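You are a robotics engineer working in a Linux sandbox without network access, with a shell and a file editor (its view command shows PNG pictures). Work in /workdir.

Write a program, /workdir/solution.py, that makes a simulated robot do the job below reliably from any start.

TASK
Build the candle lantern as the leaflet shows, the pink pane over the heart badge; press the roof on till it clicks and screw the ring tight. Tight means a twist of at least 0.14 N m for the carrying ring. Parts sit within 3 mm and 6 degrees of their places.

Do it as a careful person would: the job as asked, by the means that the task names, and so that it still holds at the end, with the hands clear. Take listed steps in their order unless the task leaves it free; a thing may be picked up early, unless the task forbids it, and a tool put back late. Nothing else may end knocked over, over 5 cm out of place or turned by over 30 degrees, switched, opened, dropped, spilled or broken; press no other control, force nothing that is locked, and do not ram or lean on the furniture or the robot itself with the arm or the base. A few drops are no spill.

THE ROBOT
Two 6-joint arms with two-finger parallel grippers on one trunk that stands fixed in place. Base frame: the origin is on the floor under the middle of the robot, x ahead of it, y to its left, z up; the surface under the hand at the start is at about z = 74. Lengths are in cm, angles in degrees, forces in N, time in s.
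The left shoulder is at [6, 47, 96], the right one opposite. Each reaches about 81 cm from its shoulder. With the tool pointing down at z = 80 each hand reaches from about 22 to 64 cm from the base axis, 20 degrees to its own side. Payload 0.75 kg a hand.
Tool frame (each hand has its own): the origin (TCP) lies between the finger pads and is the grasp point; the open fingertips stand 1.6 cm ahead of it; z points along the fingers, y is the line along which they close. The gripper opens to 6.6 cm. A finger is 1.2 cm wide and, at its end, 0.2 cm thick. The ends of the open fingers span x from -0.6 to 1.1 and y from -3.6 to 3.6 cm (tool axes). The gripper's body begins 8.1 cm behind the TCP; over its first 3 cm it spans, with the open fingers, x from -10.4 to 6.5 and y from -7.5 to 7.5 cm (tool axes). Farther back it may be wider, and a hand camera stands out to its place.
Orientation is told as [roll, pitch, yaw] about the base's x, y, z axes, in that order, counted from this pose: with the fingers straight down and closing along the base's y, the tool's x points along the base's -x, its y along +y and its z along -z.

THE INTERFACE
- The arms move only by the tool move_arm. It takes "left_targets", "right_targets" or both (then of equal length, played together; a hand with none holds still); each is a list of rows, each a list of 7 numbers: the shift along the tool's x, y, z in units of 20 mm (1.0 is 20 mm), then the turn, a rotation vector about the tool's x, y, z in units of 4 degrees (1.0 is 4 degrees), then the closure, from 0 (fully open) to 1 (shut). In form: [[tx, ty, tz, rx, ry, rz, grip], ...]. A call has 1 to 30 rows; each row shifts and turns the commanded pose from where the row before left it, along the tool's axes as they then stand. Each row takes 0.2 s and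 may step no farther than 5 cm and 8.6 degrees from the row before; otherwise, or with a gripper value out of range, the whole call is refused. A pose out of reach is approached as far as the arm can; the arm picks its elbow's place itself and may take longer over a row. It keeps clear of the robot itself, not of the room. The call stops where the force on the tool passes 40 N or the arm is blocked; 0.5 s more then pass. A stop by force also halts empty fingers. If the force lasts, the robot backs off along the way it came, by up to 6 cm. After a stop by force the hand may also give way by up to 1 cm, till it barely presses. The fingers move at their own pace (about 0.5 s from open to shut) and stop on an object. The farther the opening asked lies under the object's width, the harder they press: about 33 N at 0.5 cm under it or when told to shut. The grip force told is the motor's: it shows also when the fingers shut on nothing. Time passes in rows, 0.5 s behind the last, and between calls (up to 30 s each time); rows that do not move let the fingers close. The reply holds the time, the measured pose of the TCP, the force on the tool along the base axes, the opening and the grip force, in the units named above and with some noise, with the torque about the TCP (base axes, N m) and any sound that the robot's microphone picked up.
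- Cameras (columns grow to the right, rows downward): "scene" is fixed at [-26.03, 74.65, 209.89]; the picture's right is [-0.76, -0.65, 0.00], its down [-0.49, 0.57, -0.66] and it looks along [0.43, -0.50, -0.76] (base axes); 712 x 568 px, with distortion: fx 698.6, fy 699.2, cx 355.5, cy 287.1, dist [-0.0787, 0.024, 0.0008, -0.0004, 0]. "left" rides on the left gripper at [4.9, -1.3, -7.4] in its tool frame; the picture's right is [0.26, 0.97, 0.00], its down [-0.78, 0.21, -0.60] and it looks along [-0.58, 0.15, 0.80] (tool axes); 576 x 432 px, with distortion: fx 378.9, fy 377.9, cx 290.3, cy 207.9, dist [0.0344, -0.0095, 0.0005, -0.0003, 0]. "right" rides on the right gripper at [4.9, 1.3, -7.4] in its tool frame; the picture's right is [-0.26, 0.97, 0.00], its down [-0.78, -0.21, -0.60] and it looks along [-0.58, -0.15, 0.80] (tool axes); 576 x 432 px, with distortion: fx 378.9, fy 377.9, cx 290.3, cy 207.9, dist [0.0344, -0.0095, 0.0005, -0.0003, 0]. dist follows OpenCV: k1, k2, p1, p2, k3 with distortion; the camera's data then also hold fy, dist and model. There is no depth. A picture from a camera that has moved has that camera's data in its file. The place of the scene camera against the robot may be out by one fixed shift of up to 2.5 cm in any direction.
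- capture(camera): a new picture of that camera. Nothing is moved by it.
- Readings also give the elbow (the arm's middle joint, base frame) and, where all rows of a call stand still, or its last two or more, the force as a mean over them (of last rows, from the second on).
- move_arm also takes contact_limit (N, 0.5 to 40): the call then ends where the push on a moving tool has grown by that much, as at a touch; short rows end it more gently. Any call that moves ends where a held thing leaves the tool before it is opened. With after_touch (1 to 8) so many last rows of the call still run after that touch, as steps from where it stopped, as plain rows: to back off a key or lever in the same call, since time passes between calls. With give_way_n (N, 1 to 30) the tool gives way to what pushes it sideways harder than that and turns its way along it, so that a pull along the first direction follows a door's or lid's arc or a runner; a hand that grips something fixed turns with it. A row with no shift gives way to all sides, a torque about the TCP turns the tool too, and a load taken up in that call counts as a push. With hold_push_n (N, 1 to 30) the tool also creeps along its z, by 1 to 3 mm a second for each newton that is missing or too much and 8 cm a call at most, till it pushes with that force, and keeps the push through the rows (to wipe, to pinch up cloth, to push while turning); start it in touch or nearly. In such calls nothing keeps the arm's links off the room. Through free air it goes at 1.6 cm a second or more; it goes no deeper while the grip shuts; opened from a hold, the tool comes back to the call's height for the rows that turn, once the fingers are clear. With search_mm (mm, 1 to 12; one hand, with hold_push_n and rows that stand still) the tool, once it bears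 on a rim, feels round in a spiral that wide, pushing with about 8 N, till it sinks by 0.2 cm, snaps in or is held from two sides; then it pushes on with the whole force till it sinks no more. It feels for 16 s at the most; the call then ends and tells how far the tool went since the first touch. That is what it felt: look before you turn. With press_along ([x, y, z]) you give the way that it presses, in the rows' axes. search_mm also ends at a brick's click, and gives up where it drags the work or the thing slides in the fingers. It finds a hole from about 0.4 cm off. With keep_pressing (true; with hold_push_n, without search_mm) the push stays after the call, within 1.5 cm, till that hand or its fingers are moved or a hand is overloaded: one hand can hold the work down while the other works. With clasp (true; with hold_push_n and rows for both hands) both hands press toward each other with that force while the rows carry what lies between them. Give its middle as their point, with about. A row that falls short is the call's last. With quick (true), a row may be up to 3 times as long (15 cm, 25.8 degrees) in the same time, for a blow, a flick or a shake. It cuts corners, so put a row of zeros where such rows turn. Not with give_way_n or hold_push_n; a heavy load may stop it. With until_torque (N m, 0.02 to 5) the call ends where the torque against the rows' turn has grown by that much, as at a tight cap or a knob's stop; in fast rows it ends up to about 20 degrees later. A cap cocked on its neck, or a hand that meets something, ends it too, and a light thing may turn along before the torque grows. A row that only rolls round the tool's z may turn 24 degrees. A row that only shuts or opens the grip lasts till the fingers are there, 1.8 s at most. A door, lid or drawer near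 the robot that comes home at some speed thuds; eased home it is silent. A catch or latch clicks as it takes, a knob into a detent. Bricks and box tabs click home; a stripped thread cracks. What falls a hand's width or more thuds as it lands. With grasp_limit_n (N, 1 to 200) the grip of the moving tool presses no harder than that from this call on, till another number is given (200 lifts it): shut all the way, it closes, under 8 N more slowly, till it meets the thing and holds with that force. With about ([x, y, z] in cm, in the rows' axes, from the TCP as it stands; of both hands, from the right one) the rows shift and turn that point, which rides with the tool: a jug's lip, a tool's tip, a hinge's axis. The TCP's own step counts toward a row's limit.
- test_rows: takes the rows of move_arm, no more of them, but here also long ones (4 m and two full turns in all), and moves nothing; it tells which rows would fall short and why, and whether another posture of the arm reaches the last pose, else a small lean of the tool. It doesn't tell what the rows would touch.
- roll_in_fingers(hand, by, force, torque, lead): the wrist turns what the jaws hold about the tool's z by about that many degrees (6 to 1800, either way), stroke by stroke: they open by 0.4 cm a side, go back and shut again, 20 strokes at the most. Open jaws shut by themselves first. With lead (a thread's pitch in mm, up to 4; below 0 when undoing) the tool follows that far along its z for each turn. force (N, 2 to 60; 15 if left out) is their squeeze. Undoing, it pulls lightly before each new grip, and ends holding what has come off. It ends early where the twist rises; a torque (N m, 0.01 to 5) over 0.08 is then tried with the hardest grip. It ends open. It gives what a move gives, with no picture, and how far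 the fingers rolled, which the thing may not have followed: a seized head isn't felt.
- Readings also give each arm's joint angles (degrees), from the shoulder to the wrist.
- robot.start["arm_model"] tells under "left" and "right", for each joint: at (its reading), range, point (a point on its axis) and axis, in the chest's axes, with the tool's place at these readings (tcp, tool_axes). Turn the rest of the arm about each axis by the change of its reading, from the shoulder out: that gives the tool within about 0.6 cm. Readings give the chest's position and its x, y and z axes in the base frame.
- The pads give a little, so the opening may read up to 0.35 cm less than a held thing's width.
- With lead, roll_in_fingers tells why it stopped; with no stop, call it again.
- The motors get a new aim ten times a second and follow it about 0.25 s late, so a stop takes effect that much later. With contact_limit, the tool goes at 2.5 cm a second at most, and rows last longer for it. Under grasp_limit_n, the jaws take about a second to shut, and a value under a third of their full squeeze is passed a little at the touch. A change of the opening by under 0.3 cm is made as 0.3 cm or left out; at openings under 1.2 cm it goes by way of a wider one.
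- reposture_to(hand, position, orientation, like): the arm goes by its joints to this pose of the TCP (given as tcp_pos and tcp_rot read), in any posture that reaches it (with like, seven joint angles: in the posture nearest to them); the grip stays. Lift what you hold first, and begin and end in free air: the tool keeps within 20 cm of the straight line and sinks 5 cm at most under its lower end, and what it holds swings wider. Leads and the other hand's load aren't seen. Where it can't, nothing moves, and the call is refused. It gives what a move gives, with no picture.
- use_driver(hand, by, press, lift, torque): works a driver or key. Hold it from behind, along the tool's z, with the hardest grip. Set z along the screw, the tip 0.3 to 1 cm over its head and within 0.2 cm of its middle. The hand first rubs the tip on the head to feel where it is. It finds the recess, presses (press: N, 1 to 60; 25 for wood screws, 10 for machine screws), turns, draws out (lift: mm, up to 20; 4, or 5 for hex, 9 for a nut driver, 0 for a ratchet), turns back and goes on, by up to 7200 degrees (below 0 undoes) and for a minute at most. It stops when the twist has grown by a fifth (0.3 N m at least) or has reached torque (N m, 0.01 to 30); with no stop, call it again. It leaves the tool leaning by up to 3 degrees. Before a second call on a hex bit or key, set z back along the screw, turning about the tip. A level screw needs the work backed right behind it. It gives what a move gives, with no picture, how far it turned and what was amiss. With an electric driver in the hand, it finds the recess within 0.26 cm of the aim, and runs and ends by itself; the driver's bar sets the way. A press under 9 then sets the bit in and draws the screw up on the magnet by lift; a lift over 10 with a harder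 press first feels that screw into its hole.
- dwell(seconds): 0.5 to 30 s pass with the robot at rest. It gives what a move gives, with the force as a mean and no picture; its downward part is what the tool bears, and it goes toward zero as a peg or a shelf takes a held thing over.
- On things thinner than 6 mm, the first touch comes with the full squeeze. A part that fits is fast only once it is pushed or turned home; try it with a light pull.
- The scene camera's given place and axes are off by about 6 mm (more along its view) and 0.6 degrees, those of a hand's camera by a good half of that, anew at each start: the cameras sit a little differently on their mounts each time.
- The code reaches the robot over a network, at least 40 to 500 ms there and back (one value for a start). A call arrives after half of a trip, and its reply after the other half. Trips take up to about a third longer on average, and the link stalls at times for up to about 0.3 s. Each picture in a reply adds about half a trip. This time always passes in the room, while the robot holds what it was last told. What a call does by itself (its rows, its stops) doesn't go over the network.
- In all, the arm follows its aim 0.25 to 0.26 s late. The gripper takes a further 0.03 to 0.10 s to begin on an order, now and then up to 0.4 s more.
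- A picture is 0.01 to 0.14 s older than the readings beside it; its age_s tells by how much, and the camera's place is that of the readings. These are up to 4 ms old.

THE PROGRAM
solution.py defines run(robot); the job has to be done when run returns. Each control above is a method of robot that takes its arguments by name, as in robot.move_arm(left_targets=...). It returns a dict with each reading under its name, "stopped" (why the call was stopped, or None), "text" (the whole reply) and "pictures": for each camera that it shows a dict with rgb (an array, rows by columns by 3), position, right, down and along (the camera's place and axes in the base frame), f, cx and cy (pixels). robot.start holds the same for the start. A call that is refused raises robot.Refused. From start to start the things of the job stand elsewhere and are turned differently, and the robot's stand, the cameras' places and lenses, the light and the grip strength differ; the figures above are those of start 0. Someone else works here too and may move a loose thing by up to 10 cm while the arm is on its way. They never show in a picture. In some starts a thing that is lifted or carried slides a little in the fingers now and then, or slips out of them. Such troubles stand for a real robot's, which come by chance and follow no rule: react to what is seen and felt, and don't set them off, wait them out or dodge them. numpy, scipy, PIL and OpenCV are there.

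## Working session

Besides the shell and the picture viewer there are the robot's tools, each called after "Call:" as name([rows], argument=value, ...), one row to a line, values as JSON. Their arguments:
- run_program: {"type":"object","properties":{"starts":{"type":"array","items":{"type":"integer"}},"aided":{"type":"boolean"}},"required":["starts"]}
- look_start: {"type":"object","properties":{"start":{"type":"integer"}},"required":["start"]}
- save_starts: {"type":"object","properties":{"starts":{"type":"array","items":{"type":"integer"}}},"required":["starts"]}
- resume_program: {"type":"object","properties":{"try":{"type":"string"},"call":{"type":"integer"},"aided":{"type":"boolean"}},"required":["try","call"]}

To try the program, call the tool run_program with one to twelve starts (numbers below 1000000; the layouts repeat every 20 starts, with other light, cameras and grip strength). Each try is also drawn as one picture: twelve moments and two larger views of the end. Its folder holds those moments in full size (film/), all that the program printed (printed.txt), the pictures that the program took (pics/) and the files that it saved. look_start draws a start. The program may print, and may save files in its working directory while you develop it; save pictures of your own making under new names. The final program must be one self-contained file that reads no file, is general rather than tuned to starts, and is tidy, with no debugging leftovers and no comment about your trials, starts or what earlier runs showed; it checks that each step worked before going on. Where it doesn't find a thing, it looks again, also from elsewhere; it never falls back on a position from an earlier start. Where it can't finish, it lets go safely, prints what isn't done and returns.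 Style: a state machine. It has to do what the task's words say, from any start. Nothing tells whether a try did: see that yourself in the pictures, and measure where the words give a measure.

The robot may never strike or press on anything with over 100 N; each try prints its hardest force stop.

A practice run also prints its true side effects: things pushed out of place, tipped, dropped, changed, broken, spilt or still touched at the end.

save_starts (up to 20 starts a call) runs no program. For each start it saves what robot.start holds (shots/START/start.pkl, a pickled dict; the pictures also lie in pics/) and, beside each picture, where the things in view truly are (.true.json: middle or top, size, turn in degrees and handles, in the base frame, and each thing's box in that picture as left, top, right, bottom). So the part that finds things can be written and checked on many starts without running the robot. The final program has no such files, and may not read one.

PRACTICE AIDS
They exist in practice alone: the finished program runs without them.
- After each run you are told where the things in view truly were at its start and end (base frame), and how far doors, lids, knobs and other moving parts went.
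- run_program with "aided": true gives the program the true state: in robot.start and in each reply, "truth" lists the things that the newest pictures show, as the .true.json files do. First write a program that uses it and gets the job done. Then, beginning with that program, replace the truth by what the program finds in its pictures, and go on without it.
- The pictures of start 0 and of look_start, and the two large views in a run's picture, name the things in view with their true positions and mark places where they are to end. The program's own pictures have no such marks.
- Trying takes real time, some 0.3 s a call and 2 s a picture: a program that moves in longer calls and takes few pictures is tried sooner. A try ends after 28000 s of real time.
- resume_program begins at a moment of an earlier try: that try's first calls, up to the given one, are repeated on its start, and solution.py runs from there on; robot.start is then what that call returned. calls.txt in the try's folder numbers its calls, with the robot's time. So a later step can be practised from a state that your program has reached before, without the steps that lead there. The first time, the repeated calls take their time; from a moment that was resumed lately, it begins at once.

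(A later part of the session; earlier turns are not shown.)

```bash
cd /workdir && cat src/h_hands.py
```

```text
# ----------------------------------------------------------------------------------------------
# Taking, carrying and fitting things
# ----------------------------------------------------------------------------------------------
RUNNING_TWIST, TIGHT_TWIST = 0.22, 0.42  # N m as read, which includes about 0.1 of friction in wrist and thread
LEAST_THREAD = 700.0  # a ring that stops after fewer degrees is cocked


class Grasp:
    """A pose of the tool in a thing's axes, the width that the fingers then hold, and how wide they open for it.

    The hand comes in from the approach's distance. With a dip, the fingertips may come to rest on what
    a flat thing lies on, up to that much above the pose.
    """

    def __init__(self, tool, width, opening, cost=0.0, dip=0.0, approach=5.0):
        self.tool, self.width, self.opening = tool, width, opening
        self.cost, self.dip, self.approach = cost, dip, approach

    def at(self, place, back=0.0):
        """The tool's pose for a thing at a place, some share of the approach short of it."""
        return shift(z=self.dip) @ place @ self.tool @ shift(z=-back * self.approach)


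def strain(arm, tools):
    """How awkward the worst of some tool poses is for an arm; infinite out of its reach."""
    ease = min(arm.ease(arm.solve(tool)) for tool in tools)
    return max(30.0 - ease, 0.0) ** 2 / 20 if ease > 2.0 else np.inf


class Hands:
    def __init__(self, rig, eyes):
        self.rig, self.eyes, self.things = rig, eyes, rig.things
        self.screwed = 0.0  # degrees that the ring has been turned on its thread

    def room(self, arm, thing, grasp, place, backs=(0.0, 0.4, 1.0)):
        """The least room that the open hand has on its way to or from a grasp."""
        was, thing.place = thing.place, place
        room = min(self.rig.clearance(arm, arm.solve(grasp.at(place, back)), grasp.opening, limit=0.8)
                   for back in backs)
        thing.place = was
        return room

    def choose(self, arm, thing, grasps, places, lift, room=0.25):
        """The easiest grasp that both takes the thing and leaves it at one of the places, and that place.

        The thing's axes are turned to those of its twin that the grasp is meant for.
        """
        options, room = [], room - 0.07 * min(self.rig.setbacks, 4)
        for grasp in grasps:
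            starts = [(start, grasp.cost + self.rig.vary(4.0) + 30 * abs((start @ grasp.tool)[2, 1])
                       + strain(arm, [grasp.at(start), grasp.at(start, 1.0)]))
                      for start in (thing.place @ twin for twin in thing.twins)]
            starts = [(cost, start) for start, cost in starts if np.isfinite(cost)]
            if starts:
                ends = [(strain(arm, [grasp.at(place, 0.6), shift(z=lift) @ grasp.at(place)]), place)
                        for place in places]
                ends = [(cost, place) for cost, place in ends if np.isfinite(cost)]
                if ends:
                    bound = min(cost for cost, _ in starts) + min(cost for cost, _ in ends)
                    options.append((bound, grasp, starts, ends))
        best = (np.inf, None, None, None)
        for bound, grasp, starts, ends in sorted(options, key=lambda option: option[0]):
            if bound >= best[0]:
                break
            picks = []
            for side in (starts, ends):
                picks += itertools.islice(((cost, place) for cost, place in sorted(side, key=lambda pair: pair[0])
                                           if self.room(arm, thing, grasp, place) > room), 1)
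                if not picks:
                    break
            if len(picks) == 2 and picks[0][0] + picks[1][0] < best[0]:
                best = (picks[0][0] + picks[1][0], grasp, picks[0][1], picks[1][1])
        if best[1]:
            thing.place = best[2]
            debug("chosen", thing.name, best[0], best[2] @ best[1].tool, best[3] @ best[1].tool, best[1].width)  # DBG
        return best[1], best[3]

    def reach(self, arm, thing, grasp):
        """Brings the open fingers round a thing, after a last look at it from close by; returns where it was seen."""
        rig = self.rig
        rig.set_fingers(arm, grasp.opening)
        rig.travel(arm, arm.solve(grasp.at(thing.place, 1.0)))
        picture, plumb = rig.look(arm), np.abs(thing.place[2, :3]) > 0.8
        slack = np.concatenate([np.where(plumb, 0.02, 0.2), np.where(plumb, 1.5, 0.05 if thing.name in PANES else 0.5)])
        fit = refit(thing, [picture], self.things, thing.place, (14, 10, 6, 4), slack, thing.from_above,
                    0.8 if thing.name == "ring" else 0.55)
        snap("take", picture, [(thing, fit.place if fit else thing.place)])  # DBG
        debug("last look", thing.name, fit and (fit.support, fit.matched, offset(thing.place, fit.place) * [10, 10, 10, 57, 57, 57]))  # DBG
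        if fit is None:
            raise Setback(f"the {thing.name} is no longer where it was")
        goal = fit.place @ grasp.tool
        over = shift(z=0.55 if grasp.dip else 0.0) @ goal
        rig.glide(arm, over @ shift(z=-2.0))
        rig.glide(arm, over, 0.7)
        rig.settle(arm, over, 0.08 if grasp.dip else 0.12, tries=3)
        if grasp.dip:
            rig.glide(arm, goal, 0.2, free=False)
        return fit.place

    def grip(self, arm, thing, grasp):
        """Shuts the fingers and makes sure that they have what they were meant to."""
        self.rig.set_fingers(arm, 0.0)
        debug("closed", arm.opening, grasp.width)  # DBG
        if not -0.45 < arm.opening - grasp.width < 0.35 or arm.opening < 0.08:
            self.let_go(arm, grasp)
            raise Setback(f"the fingers missed the {thing.name}")

    def take(self, arm, thing, grasp):
        place = self.reach(arm, thing, grasp)
        self.grip(arm, thing, grasp)
        debug("took", offset(place @ grasp.tool, arm.tool) * [10, 10, 10, 57, 57, 57])  # DBG
        held, across = inv(place) @ arm.tool, grasp.tool[:3, 1]
        held = pose(swing(held[:3, 1], across) @ held[:3, :3],
                    held[:3, 3] - across * (across @ (held[:3, 3] - grasp.tool[:3, 3])))
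        arm.load, arm.hold, arm.grasp, arm.origin = thing, inv(held), grasp, place
        thing.place = arm.tool @ arm.hold

    def let_go(self, arm, grasp):
        arm.load = None
        self.rig.set_fingers(arm, grasp.opening)
        self.rig.glide(arm, shift(z=grasp.dip) @ arm.tool @ shift(z=-grasp.approach))

    def lift(self, arm, height):
        """Raises the held thing; returns by how much the hand falls short, as it does under a weight."""
        goal = shift(z=height) @ arm.tool
        self.rig.glide(arm, goal, 1.0)
        self.check_hold(arm)
        debug("lifted", (goal[2, 3] - arm.tool[2, 3]) * 10)  # DBG
        return goal[2, 3] - arm.tool[2, 3]

    def draw_out(self, arm):
        """Raises the held thing till it is clear of everything."""
        for _ in range(5):
            if self.rig.clearance(arm, arm.joints) > 0.2:
                break
            self.lift(arm, 2.5)

    @staticmethod
    def holds(arm):
        return arm.opening > max(arm.grasp.width - 0.6, 0.1)

    def check_hold(self, arm):
        if not self.holds(arm):
            thing, arm.load = arm.load, None
            raise Setback(f"the {thing.name} has slipped out of the fingers")

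    def set_down(self, arm, place):
        """Puts the held thing on a surface and leaves it there."""
        rig, goal = self.rig, place @ inv(arm.hold)
        rig.travel(arm, arm.solve(shift(z=2.5) @ goal))
        self.check_hold(arm)
        rig.glide(arm, shift(z=0.4) @ goal, 1.0)
        rig.glide(arm, shift(z=-0.2) @ goal, 0.25, free=False)
        self.let_go(arm, arm.grasp)

    def watch(self, arm, base, point, distance, slack):
        """Corrects the held thing's pose in the fingers, with the other hand looking at a point of a base thing."""
        thing = arm.load
        pictures = self.eyes.two_views(self.rig.other(arm), point, (-38, 22), distance, base)
        if thing.name not in PANES:
            pictures.append(self.rig.look(arm))
        self.check_hold(arm)
        step = self.eyes.gauge(thing, base, pictures, slack)
        if step is None:
            raise Setback(f"the {thing.name} is not seen in the fingers")
        thing.place = nudge(thing.place, step)
        arm.hold = inv(arm.tool) @ thing.place

    def sink(self, arm, seat, height):
        """Lowers the held thing to a height over its seat; returns the height that it gets to."""
        goal = shift(z=height) @ seat @ inv(arm.hold)
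        self.rig.glide(arm, goal, 0.3, free=False, start=shift(z=arm.tool[2, 3] - goal[2, 3]) @ goal)
        debug("sink", height, arm.load.place[2, 3] - seat[2, 3])  # DBG
        return arm.load.place[2, 3] - seat[2, 3]

    def enter(self, arm, seat, mouth, pokes):
        """Tries to get the held thing's foot past the mouth of its seat, which is at a height over that.

        Each poke tells how deep to aim, and how deep the foot then has to get.
        """
        hover = shift(z=mouth + 0.25) @ seat @ inv(arm.hold)
        self.rig.glide(arm, hover, 0.7)
        self.rig.settle(arm, hover, 0.07, arm.hold[:3, 3], 4)
        debug("hover", offset(shift(z=mouth) @ seat, arm.load.place)[:3] @ seat[:3, :3] * 10)  # DBG
        entered = all(self.sink(arm, seat, mouth - depth) < mouth - least for depth, least in pokes)
        debug("sunk", offset(shift(z=mouth) @ seat, arm.load.place)[:3] @ seat[:3, :3] * 10, entered)  # DBG
        self.check_hold(arm)
        if not entered:
            self.rig.glide(arm, hover, 0.7, free=False)
        return entered

    def press_home(self, arm):
        """Presses the held thing down harder and harder till it clicks; tells if it did."""
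        posture, pushed, self.rig.heard = arm.joints, 0.0, ""
        for force in (14.0, 21.0, 26.0, 30.0, 34.0, 37.0):
            stopped, pushed = self.rig.push(arm, posture, np.linspace(pushed, force, 6)), force
            debug("push", force, arm.tool[:3, 3] - arm.tool_at(posture)[:3, 3])  # DBG
            if stopped or self.rig.heard:
                break
        if not stopped:
            self.rig.push(arm, posture, np.linspace(pushed, 0.0, 4))
        return bool(self.rig.heard)

    def stroke(self, arm, ring):
        """Gives the ring in the fingers half a turn and lets it go; tells if it came to be tight.

        The hand bears down all the while, which keeps the lantern from tipping or turning along.
        """
        rig, start, posture = self.rig, arm.tool, arm.joints
        sweep, stuck, cocked = min(180.0, JOINT_RANGE[5, 1] - 6.0 - posture[5]), False, False
        while not stuck and arm.joints[5] - posture[5] < sweep - 9.0:
            done = arm.joints[5] - posture[5]
            rig.push(arm, posture, (4.0, 8.0, 12.0), done + 3.0)
            stopped = arm.twist < RUNNING_TWIST and rig.push(
                arm, posture, 12.0, np.linspace(done + 6.0, sweep, int((sweep - done) / 6.0)), until_torque=0.12)
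            debug("stroke", arm.joints[5] - posture[5], arm.twist, arm.opening, (arm.tool[:3, 3] - start[:3, 3]) * 10, self.screwed)  # DBG
            if stopped or arm.twist > RUNNING_TWIST:
                cocked = self.screwed < LEAST_THREAD
                stuck = self.tighten(arm, RUNNING_TWIST + 0.08 if cocked else TIGHT_TWIST)
        if stuck and cocked:
            rig.push(arm, arm.joints, 5.0, -np.linspace(0.0, min(120.0, arm.joints[5] - JOINT_RANGE[5, 0]), 20))
        turned, before, after = arm.joints[5] - posture[5], start[:2, 3], arm.tool[:2, 3]
        axis, spin = ring.place[:2, 3] + after - before, (arm.tool @ inv(start))[:2, :2]
        if turned > 120.0:
            axis = np.linalg.solve(np.eye(2) - spin, after - spin @ before)
        ring.place = upright(*axis, ring.place[2, 3], yaw_of(ring.place) + yaw_of(arm.tool @ inv(start)))
        self.screwed += turned
        rig.push(arm, arm.joints, (8.0, 4.0, 0.0))
        rig.set_fingers(arm, 5.4)
        return stuck and not cocked

    def tighten(self, arm, twist):
        """Turns on degree by degree; tells if the twist rose to the given one, or stayed high for a long way."""
        posture, twists = arm.joints, []
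        self.rig.push(arm, posture, (12.0, 17.0, 22.0))
        for roll in np.arange(1.0, min(36.0, JOINT_RANGE[5, 1] - posture[5])):
            self.rig.push(arm, posture, 22.0, roll)
            twists.append(arm.twist)
            debug("tighten", arm.twist, arm.joints[5] - posture[5], arm.opening)  # DBG
            if arm.twist > twist:
                return True
            if len(twists) >= 5 and max(twists[-5:]) < RUNNING_TWIST:
                break
        return len(twists) > 30 and np.mean(twists[-10:]) > RUNNING_TWIST + 0.06
```

```bash
cd /workdir && cat src/i_job.py
```

```text
# ----------------------------------------------------------------------------------------------
# The job
# ----------------------------------------------------------------------------------------------
FEELING_STEPS = [[(0.0, 0.0), (0.11, 0.0), (-0.11, 0.0)], [(0.0, 0.0), (0.0, 0.13), (0.0, -0.13)],
                 [(0.11, 0.13), (-0.11, -0.13), (0.11, -0.13), (-0.11, 0.13)]]  # rounds of shifts from a seat
LOOSE_RING = 0.35  # how high over its seat the ring rests before it is screwed down
PANE_SEAT, SEATS = 1.6, {"candle": 1.6, "roof": 11.05}  # heights in the frame


def pane_slot(index):
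    return turn(Z, 90 * index) @ shift(0, -GROOVE, PANE_SEAT)


def pane_grasps():
    return [Grasp(shift(z=PANE_HEIGHT - 1.2) @ hand_down(0, lean), 0.3, 2.0, abs(lean) / 5)
            for lean in (-30, -20, -10, 0, 10, 20, 30, 38, 45)]


def post_grasps():
    middle = (POST_IN + POST_OUT) / 2
    return [Grasp(turn(Z, 90 * side) @ shift(-middle, end * middle, 6.0) @ hand_down(0, lean), POST_OUT - POST_IN, 3.0)
            for side in range(4) for end in (1, -1) for lean in (25, 35, 45, 58)]


def candle_grasps():
    return [Grasp(shift(z=CANDLE_HEIGHT - 0.7) @ hand_down(0), 2 * CANDLE_RADIUS, 5.6)]


def raising_candle_grasps():
    return [Grasp(shift(z=3.4) @ hand_down(0, lean) @ shift(z=-0.3), 2 * CANDLE_RADIUS, 5.8, abs(abs(lean) - 45) / 3)
            for lean in (-55, -50, -45, -40, 40, 45, 50, 55)]


def moving_candle_grasps():
    return [Grasp(shift(z=CANDLE_HEIGHT / 2) @ hand_down(0, lean) @ shift(z=-0.4), 2 * CANDLE_RADIUS, opening,
                  abs(abs(lean) - 90) / 3 - opening)
            for lean in (-110, -90, -70, 70, 90, 110) for opening in (5.8, 4.8)]


def roof_grasps():
    return [Grasp(shift(z=4.3) @ hand_down(yaw, lean) @ shift(z=-0.8), 3.0, 5.0, abs(lean) / 3)
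            for yaw in (0, 45) for lean in (0, 12, 24)]


def tip_grasps(tool, width, opening, cost):
    """Grasps that hold a point of a flat thing with the very tips of the fingers."""
    return [Grasp(tool @ shift(-0.32, 0.0, -0.95), width, opening, cost + 40 * dip, dip) for dip in (0.3, 0.55)]


def ring_grasps():
    """From the top where the ring stands; else from its flat side, across the loop or with a finger inside it."""
    loop = shift(z=LOOP_MIDDLE)
    grasps = [Grasp(loop @ shift(z=0.2) @ hand_down(90) @ shift(x=-0.08), 3.35, 5.2, approach=3.5)]
    for slant, way in itertools.product((56, 67, 78, 90, 102, 113, 124), (1, -1)):
        hand, cost = hand_down(90, way * slant), abs(slant - 90) / 4
        for turned in (0, -16, 16, -32, 32):
            grasps += tip_grasps(loop @ turn(Y, turned) @ hand, 3.45, 4.9, cost + abs(turned) / 4)
        for turned, bank in itertools.product(range(-210, 31, 40), (0, -20, 20)):
            if 60 < slant < 120:
                grasps += tip_grasps(loop @ turn(Y, turned) @ shift(x=LOOP_RADIUS) @ turn(Z, bank) @ hand, 0.6, 1.8,
                                     cost + abs(bank) / 3 + 15.0)
    return grasps


def lengthwise_ring_grasps():
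    """From the collar's foot to the loop's top, which serves to move the ring but not to fit it."""
    grasps, middle = [], shift(z=(LOOP_MIDDLE + LOOP_OUTER) / 2)
    for roll, yaw in itertools.product(range(-60, 61, 15), (0, 180)):
        grasps += tip_grasps(middle @ turn(Z, roll) @ turn(X, -90) @ hand_down(yaw), 4.45, 5.8, 10.0 + abs(roll) / 4)
    return grasps


def screwing_grasp():
    """The fingers flat on both faces of the loop, with their tips in its hole."""
    return Grasp(shift(z=3.3) @ hand_down(0), 0.42, 5.4, approach=3.4)


class Job:
    """The steps of the job as the states of a machine; each returns the next."""

    def __init__(self, robot):
        self.things = make_things()
        self.rig = Rig(robot, self.things)
        self.eyes = Eyes(self.rig)
        self.hands = Hands(self.rig, self.eyes)
        self.frame, self.left, self.right = self.things["frame"], self.rig.left, self.rig.right
        self.site = None  # where the frame was last brought
        self.moves, self.tight = 0, False  # how often the present part was put elsewhere; whether the ring is tight

    # -- What comes next

    @property
    def part(self):
        return next((self.things[name] for name in ORDER if not self.things[name].done), None)

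    @property
    def carrier(self):
        return next((arm for arm in self.rig.arms if arm.load), None)

    def survey(self):
        self.eyes.survey()
        return self.pick_step

    def check_frame(self):
        self.eyes.confirm_frame()
        return self.pick_step

    def pick_step(self):
        part = self.part
        if part is None:
            return self.finish
        if part.holder:
            return self.check_part
        if self.stretch(self.frame.place) > 57.0 and (self.site is None or gap(self.site, self.frame.place)[0] > 2.5):
            return self.bring_frame
        if self.carrier is None:
            return self.fetch_part
        return self.fit_pane if part.name in PANES else getattr(self, "fit_" + part.name)

    def recover(self):
        """Gets the hands clear after a setback."""
        for arm in self.rig.arms:
            if arm.load and not self.hands.holds(arm):
                arm.load = None
            if arm.load:
                self.hands.draw_out(arm)
            elif arm.opening < 2.0:
                self.rig.set_fingers(arm, 2.0)
        for arm in self.rig.arms:
            self.rig.park(arm)
        return self.survey if self.eyes.table_edge is None else self.check_frame

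    def finish(self):
        """Puts back what a hand still holds, takes both hands away and tells what is not done."""
        for arm in self.rig.arms:
            try:
                if arm.load and self.hands.holds(arm):
                    self.hands.draw_out(arm)
                    self.hands.set_down(arm, arm.origin)
                arm.load = None
                self.rig.set_fingers(arm, max(arm.opening, 2.0))
                self.rig.park(arm)
            except Setback as setback:
                print(f"The {arm.side} hand is not clear: {setback}.")
        missing = [name for name in ORDER if not self.things[name].done]
        print(f"Not done: the {', the '.join(missing)}." if missing else "The lantern is built.")
        return None

    # -- Bringing the frame within reach of both hands

    def stretch(self, place):
        """How far from its shoulder a wrist has to go at the most for a frame at this place."""
        lean = np.radians(25)
        wrists = [[apply(place @ pane_slot(index), (way * HAND * np.sin(lean), 0, 19.5 + HAND * np.cos(lean)))
                   for way in (1, -1)] for index in range(4)]
        return max(np.linalg.norm(wrists - self.left.shoulder, axis=2).min(1).max(),
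                   norm(apply(place, (21.5 + HAND) * Z) - self.right.shoulder))

    def frame_room(self, place):
        """How far a frame at this place is from other things and from the table's edge."""
        room = apply(place, box((-5, 5), (-5, 5), (0,)))[:, 0].min() - self.eyes.table_edge + 1.0
        for thing in others_than(self.frame, self.things):
            room = separation((self.frame.body, place), (thing.body, thing.place), room)
        return room

    def plan_move(self):
        """The arm, grasp and course that take the frame to the best place that it can be slid to."""
        start, yaw = self.frame.place, yaw_of(self.frame.place)
        sites = [upright(x, y, TABLE, yaw + turned) for x in np.arange(28, 48, 1.5) for y in np.arange(-16, 10, 1.5)
                 for turned in range(-45, 46, 15)]
        costs = [max(self.stretch(site), 55.0) + 0.02 * sum(gap(start, site)) for site in sites]
        least = min(self.frame_room(start) - 0.2, 0.8)
        for index in np.argsort(costs):
            site = sites[index]
            if costs[index] > self.stretch(start):
                break
            if self.frame_room(site) < 1.5:
                continue
            for bend in (0, -4, 4, -8, 8):
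                middle = shift(y=bend) @ blend(start, site, 0.5)
                course = [blend(a, b, share) for a, b in ((start, middle), (middle, site))
                          for share in np.linspace(0, 1, int(gap(a, b)[0]) + 3)[1:]]
                if all(self.frame_room(place) > least for place in course):
                    for arm in self.rig.free_arms[::-1]:
                        grasp, _ = self.hands.choose(arm, self.frame, [
                            grasp for grasp in post_grasps() if self.can_lead(arm, grasp, course)], [site], 0.0)
                        if grasp:
                            return arm, grasp, course
                    break
        return None

    def can_lead(self, arm, grasp, course):
        return (np.isfinite(strain(arm, [place @ grasp.tool for place in course]))
                and all(self.hands.room(arm, self.frame, grasp, place, (0.0,)) > 0.3 for place in course[::2]))

    def bring_frame(self):
        plan, self.site = self.plan_move(), self.frame.place
        if plan is None:
            return self.pick_step
        arm, grasp, course = plan
        debug("move", arm.side, self.frame.place, course[-1], self.stretch(course[-1]))  # DBG
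        self.site = course[-1]
        self.hands.take(arm, self.frame, grasp)
        try:
            self.rig.follow(arm, [arm.solve(place @ inv(arm.hold)) for place in course], free=False)
        finally:
            self.hands.let_go(arm, grasp)
        return self.check_frame

    # -- Parts that lie where the hand cannot use them

    def free_spots(self, arm, thing):
        """The handiest few free places on the table or on the roof's board."""
        board, spots = self.things["roof board"], []
        for x, y in itertools.product(np.arange(self.eyes.table_edge + 5.0, 56.0, 2.0), np.arange(-50.0, 0.0, 2.0)):
            spot, others = np.array([x, y, TABLE]), others_than(thing, self.things)
            if board.place is not None and (np.abs(apply(inv(board.place), spot)[:2]) < (5.0, 7.8)).all():
                spot, others = spot + BOARD * Z, [other for other in others if other is not board]
                pegs = apply(board.place, [(3.4, -6.2, 0), (-3.4, 6.2, 0)])
                if np.linalg.norm((pegs - spot)[:, :2], axis=1).min() < 4.0:
                    continue
            room = min(other.body.distance(apply(inv(other.place), spot + [0.5 * Z, 3 * Z]), 12.0) for other in others)
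            if room > 4.5 and y > self.things["next table"].place[1, 3] + 6.0:
                spots.append((abs(norm((spot - arm.shoulder)[:2]) - 40.0) / 2 - room, spot))
        chosen = []
        for _, spot in sorted(spots, key=lambda pair: pair[0]):
            if len(chosen) < 3 and all(norm(spot - other) > 7.0 for other in chosen):
                chosen.append(spot)
        return [shift(*spot) @ turn(Z, yaw) for spot in chosen for yaw in range(0, 360, 30)]

    def move_part(self, arm, grasp, place):
        self.moves += 1
        if self.moves > 8:
            raise Setback(f"the {self.part.name} does not stay as it is put")
        self.hands.take(arm, self.part, grasp)
        try:
            self.hands.lift(arm, 5.0)
            self.hands.set_down(arm, place)
        except Setback:
            if arm.load:
                self.hands.set_down(arm, arm.origin)
            raise
        return self.fetch_part

    def lay_elsewhere(self, thing, grasps, targets, lift, moving, lying):
        """Lays a thing where one of some grasps can take it from to one of some targets."""
        arm, hands, found, beds = self.right, self.hands, thing.place, []
        for spot in self.free_spots(arm, thing):
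            thing.place = spot @ lying
            if len(beds) < 10 and hands.choose(arm, thing, grasps, targets, lift, 0.03)[0]:
                beds.append(spot @ lying)
        thing.place = found
        grasp, place = hands.choose(arm, thing, moving, beds, 3.0, 0.03)
        if grasp is None:
            raise Setback(f"the {thing.name} lies where the hand cannot take it")
        return self.move_part(arm, grasp, place)

    def raise_candle(self):
        arm, candle, grasps = self.right, self.part, raising_candle_grasps()
        self.eyes.find_wick(arm, candle)
        stands = self.free_spots(arm, candle)
        grasp, place = self.hands.choose(arm, candle, grasps, stands, 3.0, 0.03)
        if grasp is None:
            lying = shift(z=CANDLE_RADIUS) @ turn(Y, 90) @ shift(z=-CANDLE_HEIGHT / 2)
            return self.lay_elsewhere(candle, grasps[1::4], stands, 3.0, moving_candle_grasps(), lying)
        return self.move_part(arm, grasp, place)

    def shift_ring(self):
        ring, grasps, lying = self.part, ring_grasps(), shift(z=0.95) @ turn(X, 102) @ shift(z=-2.3)
        surest = sorted(grasps, key=lambda grasp: grasp.cost)[:30]
        return self.lay_elsewhere(ring, surest, self.seats(ring)[::2], 2.0, grasps + lengthwise_ring_grasps(), lying)

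    # -- The parts

    def seats(self, part):
        """The places at which a part sits right in the frame."""
        if part.name == "ring":
            return [self.things["roof"].place @ upright(0, 0, KNOB_TOP, yaw) for yaw in range(0, 360, 15)]
        seat = pane_slot(PANES.index(part.name)) if part.name in PANES else shift(z=SEATS[part.name])
        return [self.frame.place @ seat @ twin for twin in part.twins[::6 if part.name == "candle" else 1]]

    @staticmethod
    def mouth(part):
        """How high over its seat a part is clear of the lantern."""
        return {"candle": POST_TOP - SEATS["candle"], "roof": 1.5, "ring": 0.8}.get(part.name, POST_TOP - PANE_SEAT)

    def arms_for(self, part):
        """The free arms, first the one on whose side the part lies."""
        return self.rig.free_arms[::1 if part.name in PANES else -1]

    def fetch_part(self):
        part, rig, hands = self.part, self.rig, self.hands
        grasps = {"candle": candle_grasps, "roof": roof_grasps, "ring": ring_grasps}.get(part.name, pane_grasps)()
        for arm in self.arms_for(part):
            rig.park(rig.other(arm))
            rig.set_fingers(arm, FULL_OPENING)
            if not self.eyes.locate(arm, part):
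                raise Setback(f"the {part.name} is not to be found")
            if part.name == "candle":
                if abs(part.place[2, 2]) < 0.9:
                    return self.raise_candle
                part.place = upright(*part.middle[:2], part.middle[2] - CANDLE_HEIGHT / 2)
            grasp, _ = hands.choose(arm, part, grasps, self.seats(part), self.mouth(part) + 1.0,
                                    0.03 if part.name == "ring" else 0.25)
            if grasp:
                hands.take(arm, part, grasp)
                if hands.lift(arm, 3.5) > 0.6 + 0.1 * rig.setbacks and part.name in PANES:
                    hands.sink(arm, arm.origin, 0.0)
                    hands.let_go(arm, grasp)
                    raise Setback(f"the {part.name} sticks in its rack")
                return self.pick_step
            if part.name == "ring":
                return self.shift_ring
        raise Setback(f"the {part.name} is out of reach")

    def hover(self, arm):
        """Brings the held part over the most convenient of its seats, and returns that."""
        height, hold = self.mouth(arm.load) + 1.2, inv(arm.hold)

        def cost(seat):
            withdrawn = seat @ hold @ shift(z=-arm.grasp.approach)
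            cramped = separation((PALM_BODY, withdrawn), (STAND_BODY, np.eye(4)), 1.0) < 0.3
            return strain(arm, [seat @ hold, shift(z=height) @ seat @ hold]) + 15 * cramped + self.rig.vary(3.0)

        for seat in sorted(self.seats(arm.load), key=cost)[:8]:
            posture = arm.solve(shift(z=height) @ seat @ hold)
            if arm.ease(posture) > 0.0 and self.rig.clearance(arm, posture) > 0.3:
                self.rig.travel(arm, posture)
                self.hands.check_hold(arm)
                return seat
        raise Setback(f"the {arm.load.name} cannot be brought to its place")

    def insert(self, arm, seat, mouth, pokes, watch):
        """Feels for the mouth of the held part's seat, with a new look now and then; returns the aim that hit."""
        for steps in FEELING_STEPS:
            if steps is not FEELING_STEPS[0]:
                self.hands.lift(arm, 1.0)
                watch()
            for step in steps:
                if self.hands.enter(arm, seat @ shift(*step), mouth, pokes):
                    debug("INSERTED", arm.load.name, FEELING_STEPS.index(steps), np.array(step) * 10)  # DBG
                    return seat @ shift(*step)
        raise Setback(f"the {arm.load.name} does not go into its place")

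    def leave(self, arm, seat):
        part, arm.load = arm.load, None
        part.fit_to(self.frame, seat)
        self.hands.let_go(arm, arm.grasp)
        self.rig.park(arm)
        return self.check_part

    def fit_candle(self):
        arm, hands = self.carrier, self.hands
        seat, slack = self.hover(arm), (0.4, 0.4, 0.5, 3.0, 3.0, 1.0)
        hands.watch(arm, self.frame, apply(seat, 8.0 * Z), 28, slack)
        self.rig.glide(arm, shift(z=self.mouth(arm.load)) @ seat @ inv(arm.hold))
        self.rig.glide(arm, shift(z=2.2) @ seat @ inv(arm.hold), 1.0)
        watch = functools.partial(hands.watch, arm, self.frame, apply(seat, 3.0 * Z), 28, slack)
        aim = self.insert(arm, seat, 1.0, ((0.45, 0.15), (1.1, 0.42)), watch)
        if hands.sink(arm, aim, -0.5) > 0.4:
            raise Setback("the candle does not go down into its holder")
        return self.leave(arm, seat)

    def fit_pane(self):
        arm, hands = self.carrier, self.hands
        seat, slack = self.hover(arm), (0.4, 0.2, 0.4, 1.0, 4.0, 1.0)
        watch = functools.partial(hands.watch, arm, self.frame, apply(seat, 9.0 * Z), 26, slack)
        watch()
        aim = self.insert(arm, seat, self.mouth(arm.load), ((0.45, 0.18), (1.0, 0.6)), watch)
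        self.rig.glide(arm, shift(z=1.0) @ aim @ inv(arm.hold), 0.8, free=False)
        if hands.sink(arm, aim, -0.4) > 1.2:
            raise Setback(f"the {arm.load.name} sticks in its grooves")
        return self.leave(arm, seat)

    def fit_roof(self):
        arm, hands = self.carrier, self.hands
        seat, slack = self.hover(arm), (0.4, 0.4, 0.4, 4.0, 4.0, 4.0)
        watch = functools.partial(hands.watch, arm, self.frame, apply(seat, -Z), 28, slack)
        watch()
        self.insert(arm, seat, 0.75, ((0.45, 0.18), (0.8, 0.48)), watch)
        if not hands.press_home(arm):
            raise Setback("the roof does not click")
        return self.leave(arm, seat)

    def fit_ring(self):
        arm, hands = self.carrier, self.hands
        seat, slack = self.hover(arm), (0.4, 0.4, 0.4, 8.0, 5.0, 5.0)
        watch = functools.partial(hands.watch, arm, self.things["roof"], seat[:3, 3], 22, slack)
        watch()
        for _ in range(4):
            self.insert(arm, seat, STUD_TOP - KNOB_TOP, ((0.5, 0.07), (0.8, 0.18)), watch)
            watch()
            debug("on the stud", (inv(seat) @ arm.load.place)[:3, 3] * 10)  # DBG
            if arm.load.place[2, 3] - seat[2, 3] < LOOSE_RING + 0.22 and gap(arm.load.place, seat)[0] < 0.65:
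                hands.screwed = 0.0
                return self.leave(arm, shift(z=LOOSE_RING) @ seat)
            hands.lift(arm, 1.0)
        raise Setback("the ring does not go onto its stud")

    def screw_ring(self):
        rig, hands, ring, grasp = self.rig, self.hands, self.part, screwing_grasp()
        arm = min(rig.arms, key=lambda arm: norm(ring.middle - arm.shoulder) - 6.0 * (arm is self.right))

        def wound_back():
            return min((ring.place @ twin for twin in ring.twins),
                       key=lambda place: abs(arm.solve(grasp.at(place))[5] + 75.0))

        rig.park(rig.other(arm))
        seat = ring.place = wound_back()
        try:
            ring.place = hands.reach(arm, ring, grasp)
            for _ in range(14):
                hands.grip(arm, ring, grasp)
                self.tight = hands.stroke(arm, ring)
                if self.tight:
                    break
                goal = grasp.at(wound_back())
                rig.follow(arm, arm.sweep(arm.joints, arm.solve(goal)))
                rig.settle(arm, goal, 0.12, tries=2)
        finally:
            ring.place = upright(*seat[:3, 3], yaw_of(ring.place))
        hands.let_go(arm, grasp)
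        rig.park(arm)
        if not self.tight:
            raise Setback("the ring does not get tight")
        ring.place = shift(z=-LOOSE_RING) @ ring.place
        self.eyes.follow_frame(rig.other(arm), 3.0)
        return self.check_part

    def check_part(self):
        """Looks whether a part that was let go is in its place; the roof has told that by its click."""
        part, seat = self.part, self.part.place
        if part.name == "roof":
            self.eyes.follow_frame(self.left, 1.0)
        elif not self.eyes.sits(part):
            part.come_off()
            part.place, self.tight = None, False
            if not self.eyes.locate(self.arms_for(part)[0], part):
                part.fit_to(self.frame, seat)
            raise Setback(f"the {part.name} is not seen in its place")
        if part.name == "ring" and not self.tight:
            return self.screw_ring
        part.done, self.rig.setbacks, self.moves = True, 0, 0
        return self.pick_step


def run(robot):
    job = Job(robot)
    state = job.survey
    state = resume(job, state)  # DBG
    while state:
        checkpoint(job, state)  # DBG
        try:
            state = state()
        except Setback as setback:
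            print(f"Setback: {setback}.")
            debug("SETBACK", setback)  # DBG
            job.rig.setbacks += 1
            state = job.recover if job.rig.setbacks < 7 else job.finish
```

Call:
run_program(starts=[108,128,148,104,124,118,138,100,106,107,112,113])

```text
start 108: the program ran to its end; ended at 1152 s after 501 calls; force stops 0; side effects: none; picture: runs/032_start108/film.png
truly, at the start (base frame, cm): lantern frame middle [38.9, -0.8, 79.9], turned -31.0 degrees; cream lantern candle middle [28.8, -9.2, 75.9], turned -174.0 degrees; pink pane middle [43.7, 20.6, 80.3], turned -73.0 degrees; yellow pane middle [34.1, 17.7, 80.3], turned -73.0 degrees; blue pane middle [48.5, 22.0, 80.3], turned -73.0 degrees; green pane middle [38.9, 19.1, 80.3], turned -73.0 degrees; lantern roof middle [41.8, -20.7, 78.3], turned -52.0 degrees; carrying ring middle [20.0, -24.9, 75.0], turned -173.0 degrees; roof board middle [32.1, -23.4, 75.0], turned -79.0 degrees; lantern leaflet middle [68.3, -3.8, 87.3], turned -98.0 degrees; pane board middle [41.3, 19.8, 75.5], turned -73.0 degrees
truly, at the end (base frame, cm): lantern frame middle [29.9, 1.1, 79.9], turned -20.0 degrees; pink pane middle [28.6, -2.6, 80.6], turned -20.0 degrees; yellow pane middle [33.7, -0.2, 80.6], turned 70.0 degrees; blue pane middle [31.3, 4.9, 80.6], turned 160.0 degrees; green pane middle [26.2, 2.5, 80.6], turned -110.0 degrees; lantern roof middle [29.9, 1.2, 88.3], turned -20.0 degrees; carrying ring middle [29.9, 1.2, 92.9], turned -155.0 degrees; roof board middle [32.1, -23.4, 75.0], turned -79.0 degrees; pane board middle [41.3, 19.9, 75.5], turned -73.0 degrees
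The lantern is built.
calls 501 t 1152

start 128: the program ran to its end; ended at 1610 s after 635 calls; force stops 0; side effects: none; picture: runs/032_start128/film.png
truly, at the start (base frame, cm): lantern frame middle [38.9, -0.8, 79.9], turned -31.0 degrees; cream lantern candle middle [28.8, -9.2, 75.9], turned -174.0 degrees; pink pane middle [43.7, 20.6, 80.3], turned -73.0 degrees; yellow pane middle [34.1, 17.7, 80.3], turned -73.0 degrees; blue pane middle [48.5, 22.0, 80.3], turned -73.0 degrees; green pane middle [38.9, 19.1, 80.3], turned -73.0 degrees; lantern roof middle [41.8, -20.7, 78.3], turned -52.0 degrees; carrying ring middle [20.0, -24.9, 75.0], turned -173.0 degrees; pane board middle [41.3, 19.8, 75.5], turned -73.0 degrees; roof board middle [32.1, -23.4, 75.0], turned -79.0 degrees; lantern leaflet middle [68.3, -3.8, 87.3], turned -98.0 degrees
truly, at the end (base frame, cm): lantern frame middle [29.5, 1.5, 79.9], turned -18.0 degrees; pink pane middle [28.3, -2.2, 80.6], turned -18.0 degrees; green pane middle [25.7, 2.8, 80.6], turned -108.0 degrees; lantern roof middle [29.5, 1.6, 88.3], turned 72.0 degrees; carrying ring middle [29.5, 1.6, 92.9], turned 87.0 degrees; roof board middle [32.1, -23.4, 75.0], turned -79.0 degrees; pane board middle [41.3, 19.8, 75.5], turned -73.0 degrees
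Setback: the ring lies where the hand cannot take it.
Setback: the right arm was stopped: right hand out of reach, approached as far as the arm can.
Setback: the right arm was stopped: right hand out of reach, approached as far as the arm can.
The lantern is built.
calls 635 t 1610

start 148: the program ran to its end; ended at 1569 s after 643 calls; force stops 0; side effects: none; picture: runs/032_start148/film.png
truly, at the start (base frame, cm): lantern frame middle [38.9, -0.8, 79.9], turned -31.0 degrees; cream lantern candle middle [28.8, -9.2, 75.9], turned -174.0 degrees; pink pane middle [43.7, 20.6, 80.3], turned -73.0 degrees; yellow pane middle [34.1, 17.7, 80.3], turned -73.0 degrees; blue pane middle [48.5, 22.0, 80.3], turned -73.0 degrees; green pane middle [38.9, 19.1, 80.3], turned -73.0 degrees; lantern roof middle [41.8, -20.7, 78.3], turned -52.0 degrees; carrying ring middle [20.0, -24.9, 75.0], turned -173.0 degrees; pane board middle [41.3, 19.8, 75.5], turned -73.0 degrees; roof board middle [32.1, -23.4, 75.0], turned -79.0 degrees; lantern leaflet middle [68.3, -3.8, 87.3], turned -98.0 degrees
truly, at the end (base frame, cm): lantern frame middle [29.6, 1.0, 79.9], turned -18.0 degrees; pink pane middle [28.4, -2.7, 80.6], turned -18.0 degrees; blue pane middle [30.9, 5.0, 80.6], turned -17.0 degrees; green pane middle [25.8, 2.3, 80.6], turned -108.0 degrees; lantern roof middle [29.6, 1.1, 88.3], turned 162.0 degrees; carrying ring middle [17.1, -25.9, 74.7], turned 41.0 degrees; roof board middle [32.2, -23.4, 75.0], turned -79.0 degrees; pane board middle [41.3, 19.9, 75.5], turned -73.0 degrees
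Setback: the candle has slipped out of the fingers.
Setback: the ring lies where the hand cannot take it.
Setback: the ring has slipped out of the fingers.
Setback: the ring lies where the hand cannot take it.
Setback: the ring lies where the hand cannot take it.
Setback: the ring is no longer where it was.
Setback: the ring lies where the hand cannot take it.
Setback: the ring lies where the hand cannot take it.
Not done: the ring.
calls 643 t 1569

start 104: the program ran to its end; ended at 1171 s after 486 calls; force stops 0; side effects: none; picture: runs/032_start104/film.png
truly, at the start (base frame, cm): lantern frame middle [46.5, 1.0, 79.9], turned 162.0 degrees; cream lantern candle middle [30.2, -17.0, 78.1], turned 145.0 degrees; pink pane middle [51.4, 19.0, 80.3], turned -93.0 degrees; yellow pane middle [41.5, 19.5, 80.3], turned -93.0 degrees; blue pane middle [56.4, 18.8, 80.3], turned -93.0 degrees; green pane middle [46.4, 19.3, 80.3], turned -93.0 degrees; lantern roof middle [49.2, -13.4, 77.9], turned -3.0 degrees; carrying ring middle [32.3, -34.0, 75.0], turned -114.0 degrees; pane board middle [48.9, 19.1, 75.5], turned -93.0 degrees; roof board middle [39.8, -23.1, 75.0], turned -84.0 degrees
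truly, at the end (base frame, cm): lantern frame middle [33.8, -1.5, 79.9], turned 162.0 degrees; yellow pane middle [30.0, -0.4, 80.6], turned 72.0 degrees; blue pane middle [32.5, -5.4, 80.6], turned -18.0 degrees; lantern roof middle [33.8, -1.6, 88.3], turned -18.0 degrees; carrying ring middle [33.8, -1.6, 92.9], turned 56.0 degrees; roof board middle [39.7, -23.4, 75.0], turned -84.0 degrees
The lantern is built.
calls 486 t 1171

start 124: the program ran to its end; ended at 1000 s after 454 calls; force stops 0; side effects: none; picture: runs/032_start124/film.png
truly, at the start (base frame, cm): lantern frame middle [46.5, 1.0, 79.9], turned 162.0 degrees; cream lantern candle middle [30.2, -17.0, 78.1], turned 145.0 degrees; pink pane middle [51.4, 19.0, 80.3], turned -93.0 degrees; yellow pane middle [41.5, 19.5, 80.3], turned -93.0 degrees; blue pane middle [56.4, 18.8, 80.3], turned -93.0 degrees; green pane middle [46.4, 19.3, 80.3], turned -93.0 degrees; lantern roof middle [49.2, -13.4, 77.9], turned -3.0 degrees; carrying ring middle [32.3, -34.0, 75.0], turned -114.0 degrees; roof board middle [39.8, -23.1, 75.0], turned -84.0 degrees; pane board middle [48.9, 19.1, 75.5], turned -93.0 degrees
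truly, at the end (base frame, cm): lantern frame middle [33.4, -1.8, 79.9], turned 158.0 degrees; yellow pane middle [29.7, -0.3, 80.6], turned 68.0 degrees; blue pane middle [31.8, -5.5, 80.6], turned -22.0 degrees; lantern roof middle [33.4, -1.9, 88.3], turned -23.0 degrees; carrying ring middle [33.4, -1.9, 92.9], turned -171.0 degrees; roof board middle [39.8, -23.1, 75.0], turned -84.0 degrees
Setback: the candle is no longer where it was.
The lantern is built.
calls 454 t 1000

start 118: the program ran to its end; ended at 1235 s after 538 calls; force stops 0; side effects: none; picture: runs/032_start118/film.png
truly, at the start (base frame, cm): lantern frame middle [42.9, -11.3, 79.9], turned 14.0 degrees; cream lantern candle middle [31.2, -20.8, 75.9], turned 10.0 degrees; pink pane middle [38.4, 5.7, 80.3], turned -82.0 degrees; yellow pane middle [28.5, 4.4, 80.3], turned -82.0 degrees; blue pane middle [43.4, 6.4, 80.3], turned -82.0 degrees; green pane middle [33.5, 5.0, 80.3], turned -82.0 degrees; lantern roof middle [38.7, -34.2, 78.5], turned 158.0 degrees; carrying ring middle [54.1, -32.2, 74.7], turned -14.0 degrees; pane board middle [36.0, 5.4, 75.5], turned -82.0 degrees; roof board middle [40.7, -32.0, 75.0], turned -88.0 degrees; lantern leaflet middle [71.4, 1.3, 87.3], turned -72.0 degrees
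truly, at the end (base frame, cm): lantern frame middle [28.6, -11.0, 79.9], turned -14.0 degrees; pink pane middle [27.7, -14.8, 80.6], turned 166.0 degrees; blue pane middle [29.6, -7.0, 80.6], turned -14.0 degrees; green pane middle [24.7, -10.0, 80.6], turned -104.0 degrees; lantern roof middle [28.6, -10.9, 88.3], turned 76.0 degrees; carrying ring middle [28.6, -10.9, 92.9], turned -163.0 degrees; roof board middle [40.7, -32.0, 75.0], turned -88.0 degrees
Setback: the frame is no longer where it was.
Setback: the candle has slipped out of the fingers.
The lantern is built.
calls 538 t 1235

start 138: the program ran to its end; ended at 1130 s after 485 calls; force stops 0; side effects: none; picture: runs/032_start138/film.png
truly, at the start (base frame, cm): lantern frame middle [42.9, -11.3, 79.9], turned 14.0 degrees; cream lantern candle middle [31.2, -20.8, 75.9], turned 10.0 degrees; pink pane middle [38.4, 5.7, 80.3], turned -82.0 degrees; yellow pane middle [28.5, 4.4, 80.3], turned -82.0 degrees; blue pane middle [43.4, 6.4, 80.3], turned -82.0 degrees; green pane middle [33.5, 5.0, 80.3], turned -82.0 degrees; lantern roof middle [38.7, -34.2, 78.5], turned 158.0 degrees; carrying ring middle [54.1, -32.2, 74.7], turned -14.0 degrees; pane board middle [36.0, 5.4, 75.5], turned -82.0 degrees; roof board middle [40.7, -32.0, 75.0], turned -88.0 degrees; lantern leaflet middle [71.4, 1.3, 87.3], turned -72.0 degrees
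truly, at the end (base frame, cm): lantern frame middle [28.5, -10.9, 79.9], turned -8.0 degrees; pink pane middle [27.9, -14.8, 80.6], turned 172.0 degrees; yellow pane middle [32.5, -11.4, 80.6], turned -98.0 degrees; green pane middle [24.5, -10.3, 80.6], turned -98.0 degrees; lantern roof middle [28.5, -10.9, 88.3], turned -98.0 degrees; carrying ring middle [28.5, -10.9, 92.9], turned -158.0 degrees; roof board middle [40.7, -32.0, 75.0], turned -88.0 degrees
The lantern is built.
calls 485 t 1130

start 100: the program ran to its end; ended at 973 s after 414 calls; force stops 0; side effects: none; picture: runs/032_start100/film.png
truly, at the start (base frame, cm): lantern frame middle [36.9, 5.3, 79.9], turned -138.0 degrees; cream lantern candle middle [30.0, -27.0, 78.1], turned -127.0 degrees; pink pane middle [45.1, 24.0, 80.3], turned -76.0 degrees; yellow pane middle [35.4, 21.6, 80.3], turned -76.0 degrees; blue pane middle [50.0, 25.2, 80.3], turned -76.0 degrees; green pane middle [40.3, 22.8, 80.3], turned -76.0 degrees; lantern roof middle [47.1, -24.9, 78.1], turned -158.0 degrees; carrying ring middle [41.0, -12.3, 75.9], turned 157.0 degrees; roof board middle [38.1, -17.2, 75.0], turned -71.0 degrees; pane board middle [42.7, 23.4, 75.5], turned -76.0 degrees
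truly, at the end (base frame, cm): lantern frame middle [27.8, -1.7, 79.9], turned -127.0 degrees; pink pane middle [24.8, 0.7, 80.6], turned -127.0 degrees; yellow pane middle [25.5, -4.9, 80.6], turned -37.0 degrees; lantern roof middle [27.9, -1.7, 88.3], turned -127.0 degrees; carrying ring middle [27.9, -1.7, 92.9], turned -141.0 degrees; pane board middle [42.5, 23.5, 75.5], turned -76.0 degrees; roof board middle [38.1, -17.2, 75.0], turned -71.0 degrees
The lantern is built.
calls 414 t 973

start 106: the program ran to its end; ended at 1239 s after 554 calls; force stops 0; side effects: none; picture: runs/032_start106/film.png
truly, at the start (base frame, cm): lantern frame middle [45.8, -1.4, 79.9], turned 100.0 degrees; cream lantern candle middle [35.3, -33.4, 75.9], turned 0.0 degrees; pink pane middle [42.6, 21.6, 80.3], turned -114.0 degrees; yellow pane middle [33.5, 25.7, 80.3], turned -114.0 degrees; blue pane middle [47.1, 19.5, 80.3], turned -114.0 degrees; green pane middle [38.0, 23.6, 80.3], turned -114.0 degrees; lantern roof middle [53.6, -26.8, 78.0], turned 148.0 degrees; carrying ring middle [42.5, -15.1, 75.9], turned 31.0 degrees; roof board middle [43.7, -19.5, 75.0], turned -89.0 degrees; pane board middle [40.3, 22.6, 75.5], turned -114.0 degrees; lantern leaflet middle [77.8, 10.6, 87.3], turned -87.0 degrees
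truly, at the end (base frame, cm): lantern frame middle [32.4, -1.5, 79.9], turned 77.0 degrees; blue pane middle [28.5, -0.6, 80.6], turned 77.0 degrees; green pane middle [31.5, -5.4, 80.6], turned -12.0 degrees; lantern roof middle [32.3, -1.5, 88.3], turned -103.0 degrees; carrying ring middle [32.3, -1.5, 92.9], turned -147.0 degrees; pane board middle [40.2, 22.6, 75.5], turned -114.0 degrees; roof board middle [43.7, -19.5, 75.0], turned -89.0 degrees
Setback: the heart badge is not in sight.
The lantern is built.
calls 554 t 1239

start 107: the program ran to its end; ended at 1112 s after 444 calls; force stops 0; side effects: none; picture: runs/032_start107/film.png
truly, at the start (base frame, cm): lantern frame middle [48.1, -3.8, 79.9], turned -42.0 degrees; cream lantern candle middle [35.2, -34.0, 76.9], turned 122.0 degrees; pink pane middle [47.0, 27.0, 80.3], turned -100.0 degrees; yellow pane middle [37.2, 28.8, 80.3], turned -100.0 degrees; blue pane middle [51.9, 26.1, 80.3], turned -100.0 degrees; green pane middle [42.1, 27.9, 80.3], turned -100.0 degrees; lantern roof middle [53.1, -22.5, 78.3], turned -50.0 degrees; carrying ring middle [31.5, -20.7, 75.3], turned -96.0 degrees; roof board middle [43.8, -24.3, 75.0], turned -95.0 degrees; pane board middle [44.5, 27.4, 75.5], turned -100.0 degrees; lantern leaflet middle [75.2, -8.1, 87.3], turned -90.0 degrees
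truly, at the end (base frame, cm): lantern frame middle [33.3, -2.6, 79.9], turned -21.0 degrees; pink pane middle [32.0, -6.2, 80.6], turned -21.0 degrees; blue pane middle [34.8, 1.2, 80.6], turned -21.0 degrees; green pane middle [29.6, -1.1, 80.6], turned 69.0 degrees; lantern roof middle [33.4, -2.5, 88.3], turned -21.0 degrees; carrying ring middle [33.4, -2.5, 92.9], turned -155.0 degrees; pane board middle [44.5, 27.4, 75.5], turned -100.0 degrees; roof board middle [43.8, -24.3, 75.0], turned -95.0 degrees
The lantern is built.
calls 444 t 1112

start 112: the program ran to its end; ended at 1038 s after 451 calls; force stops 0; side effects: none; picture: runs/032_start112/film.png
truly, at the start (base frame, cm): lantern frame middle [34.0, 0.6, 79.9], turned -107.0 degrees; cream lantern candle middle [50.3, -26.6, 76.9], turned 53.0 degrees; pink pane middle [42.5, 21.3, 80.3], turned -92.0 degrees; yellow pane middle [32.5, 21.6, 80.3], turned -92.0 degrees; blue pane middle [47.5, 21.2, 80.3], turned -92.0 degrees; green pane middle [37.5, 21.5, 80.3], turned -92.0 degrees; lantern roof middle [31.8, -22.5, 78.3], turned -108.0 degrees; carrying ring middle [44.1, -38.3, 75.1], turned 49.0 degrees; pane board middle [40.0, 21.4, 75.5], turned -92.0 degrees; roof board middle [37.0, -29.1, 75.0], turned -77.0 degrees
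truly, at the end (base frame, cm): lantern frame middle [28.6, -1.9, 79.9], turned -108.0 degrees; pink pane middle [24.9, -0.7, 80.6], turned -108.0 degrees; yellow pane middle [27.4, -5.7, 80.6], turned 162.0 degrees; blue pane middle [32.5, -3.2, 80.6], turned -108.0 degrees; lantern roof middle [28.7, -1.9, 88.3], turned 162.0 degrees; carrying ring middle [28.7, -1.9, 92.9], turned 89.0 degrees; roof board middle [37.0, -29.1, 75.0], turned -77.0 degrees; pane board middle [40.0, 21.4, 75.5], turned -92.0 degrees
The lantern is built.
calls 451 t 1038

start 113: the program ran to its end; ended at 1094 s after 479 calls; force stops 0; side effects: none; picture: runs/032_start113/film.png
truly, at the start (base frame, cm): lantern frame middle [47.7, 2.7, 79.9], turned 82.0 degrees; cream lantern candle middle [44.4, -12.3, 78.1], turned 131.0 degrees; pink pane middle [47.7, 20.9, 80.3], turned -104.0 degrees; yellow pane middle [38.0, 23.3, 80.3], turned -104.0 degrees; blue pane middle [52.6, 19.7, 80.3], turned -104.0 degrees; green pane middle [42.9, 22.1, 80.3], turned -104.0 degrees; lantern roof middle [46.1, -29.1, 78.2], turned 102.0 degrees; carrying ring middle [53.3, -9.2, 75.3], turned -28.0 degrees; pane board middle [45.3, 21.5, 75.5], turned -104.0 degrees; roof board middle [43.6, -19.9, 75.0], turned -82.0 degrees
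truly, at the end (base frame, cm): lantern frame middle [29.3, -2.0, 79.9], turned 69.0 degrees; pink pane middle [32.9, -3.5, 80.6], turned -111.0 degrees; blue pane middle [25.4, -0.6, 80.6], turned -111.0 degrees; green pane middle [27.7, -5.7, 80.6], turned -21.0 degrees; lantern roof middle [29.2, -2.0, 88.3], turned -21.0 degrees; carrying ring middle [29.2, -2.0, 92.9], turned 69.0 degrees; pane board middle [45.3, 21.5, 75.5], turned -104.0 degrees; roof board middle [43.6, -19.9, 75.0], turned -82.0 degrees
Setback: the frame is not where it was.
The lantern is built.
calls 479 t 1094
```

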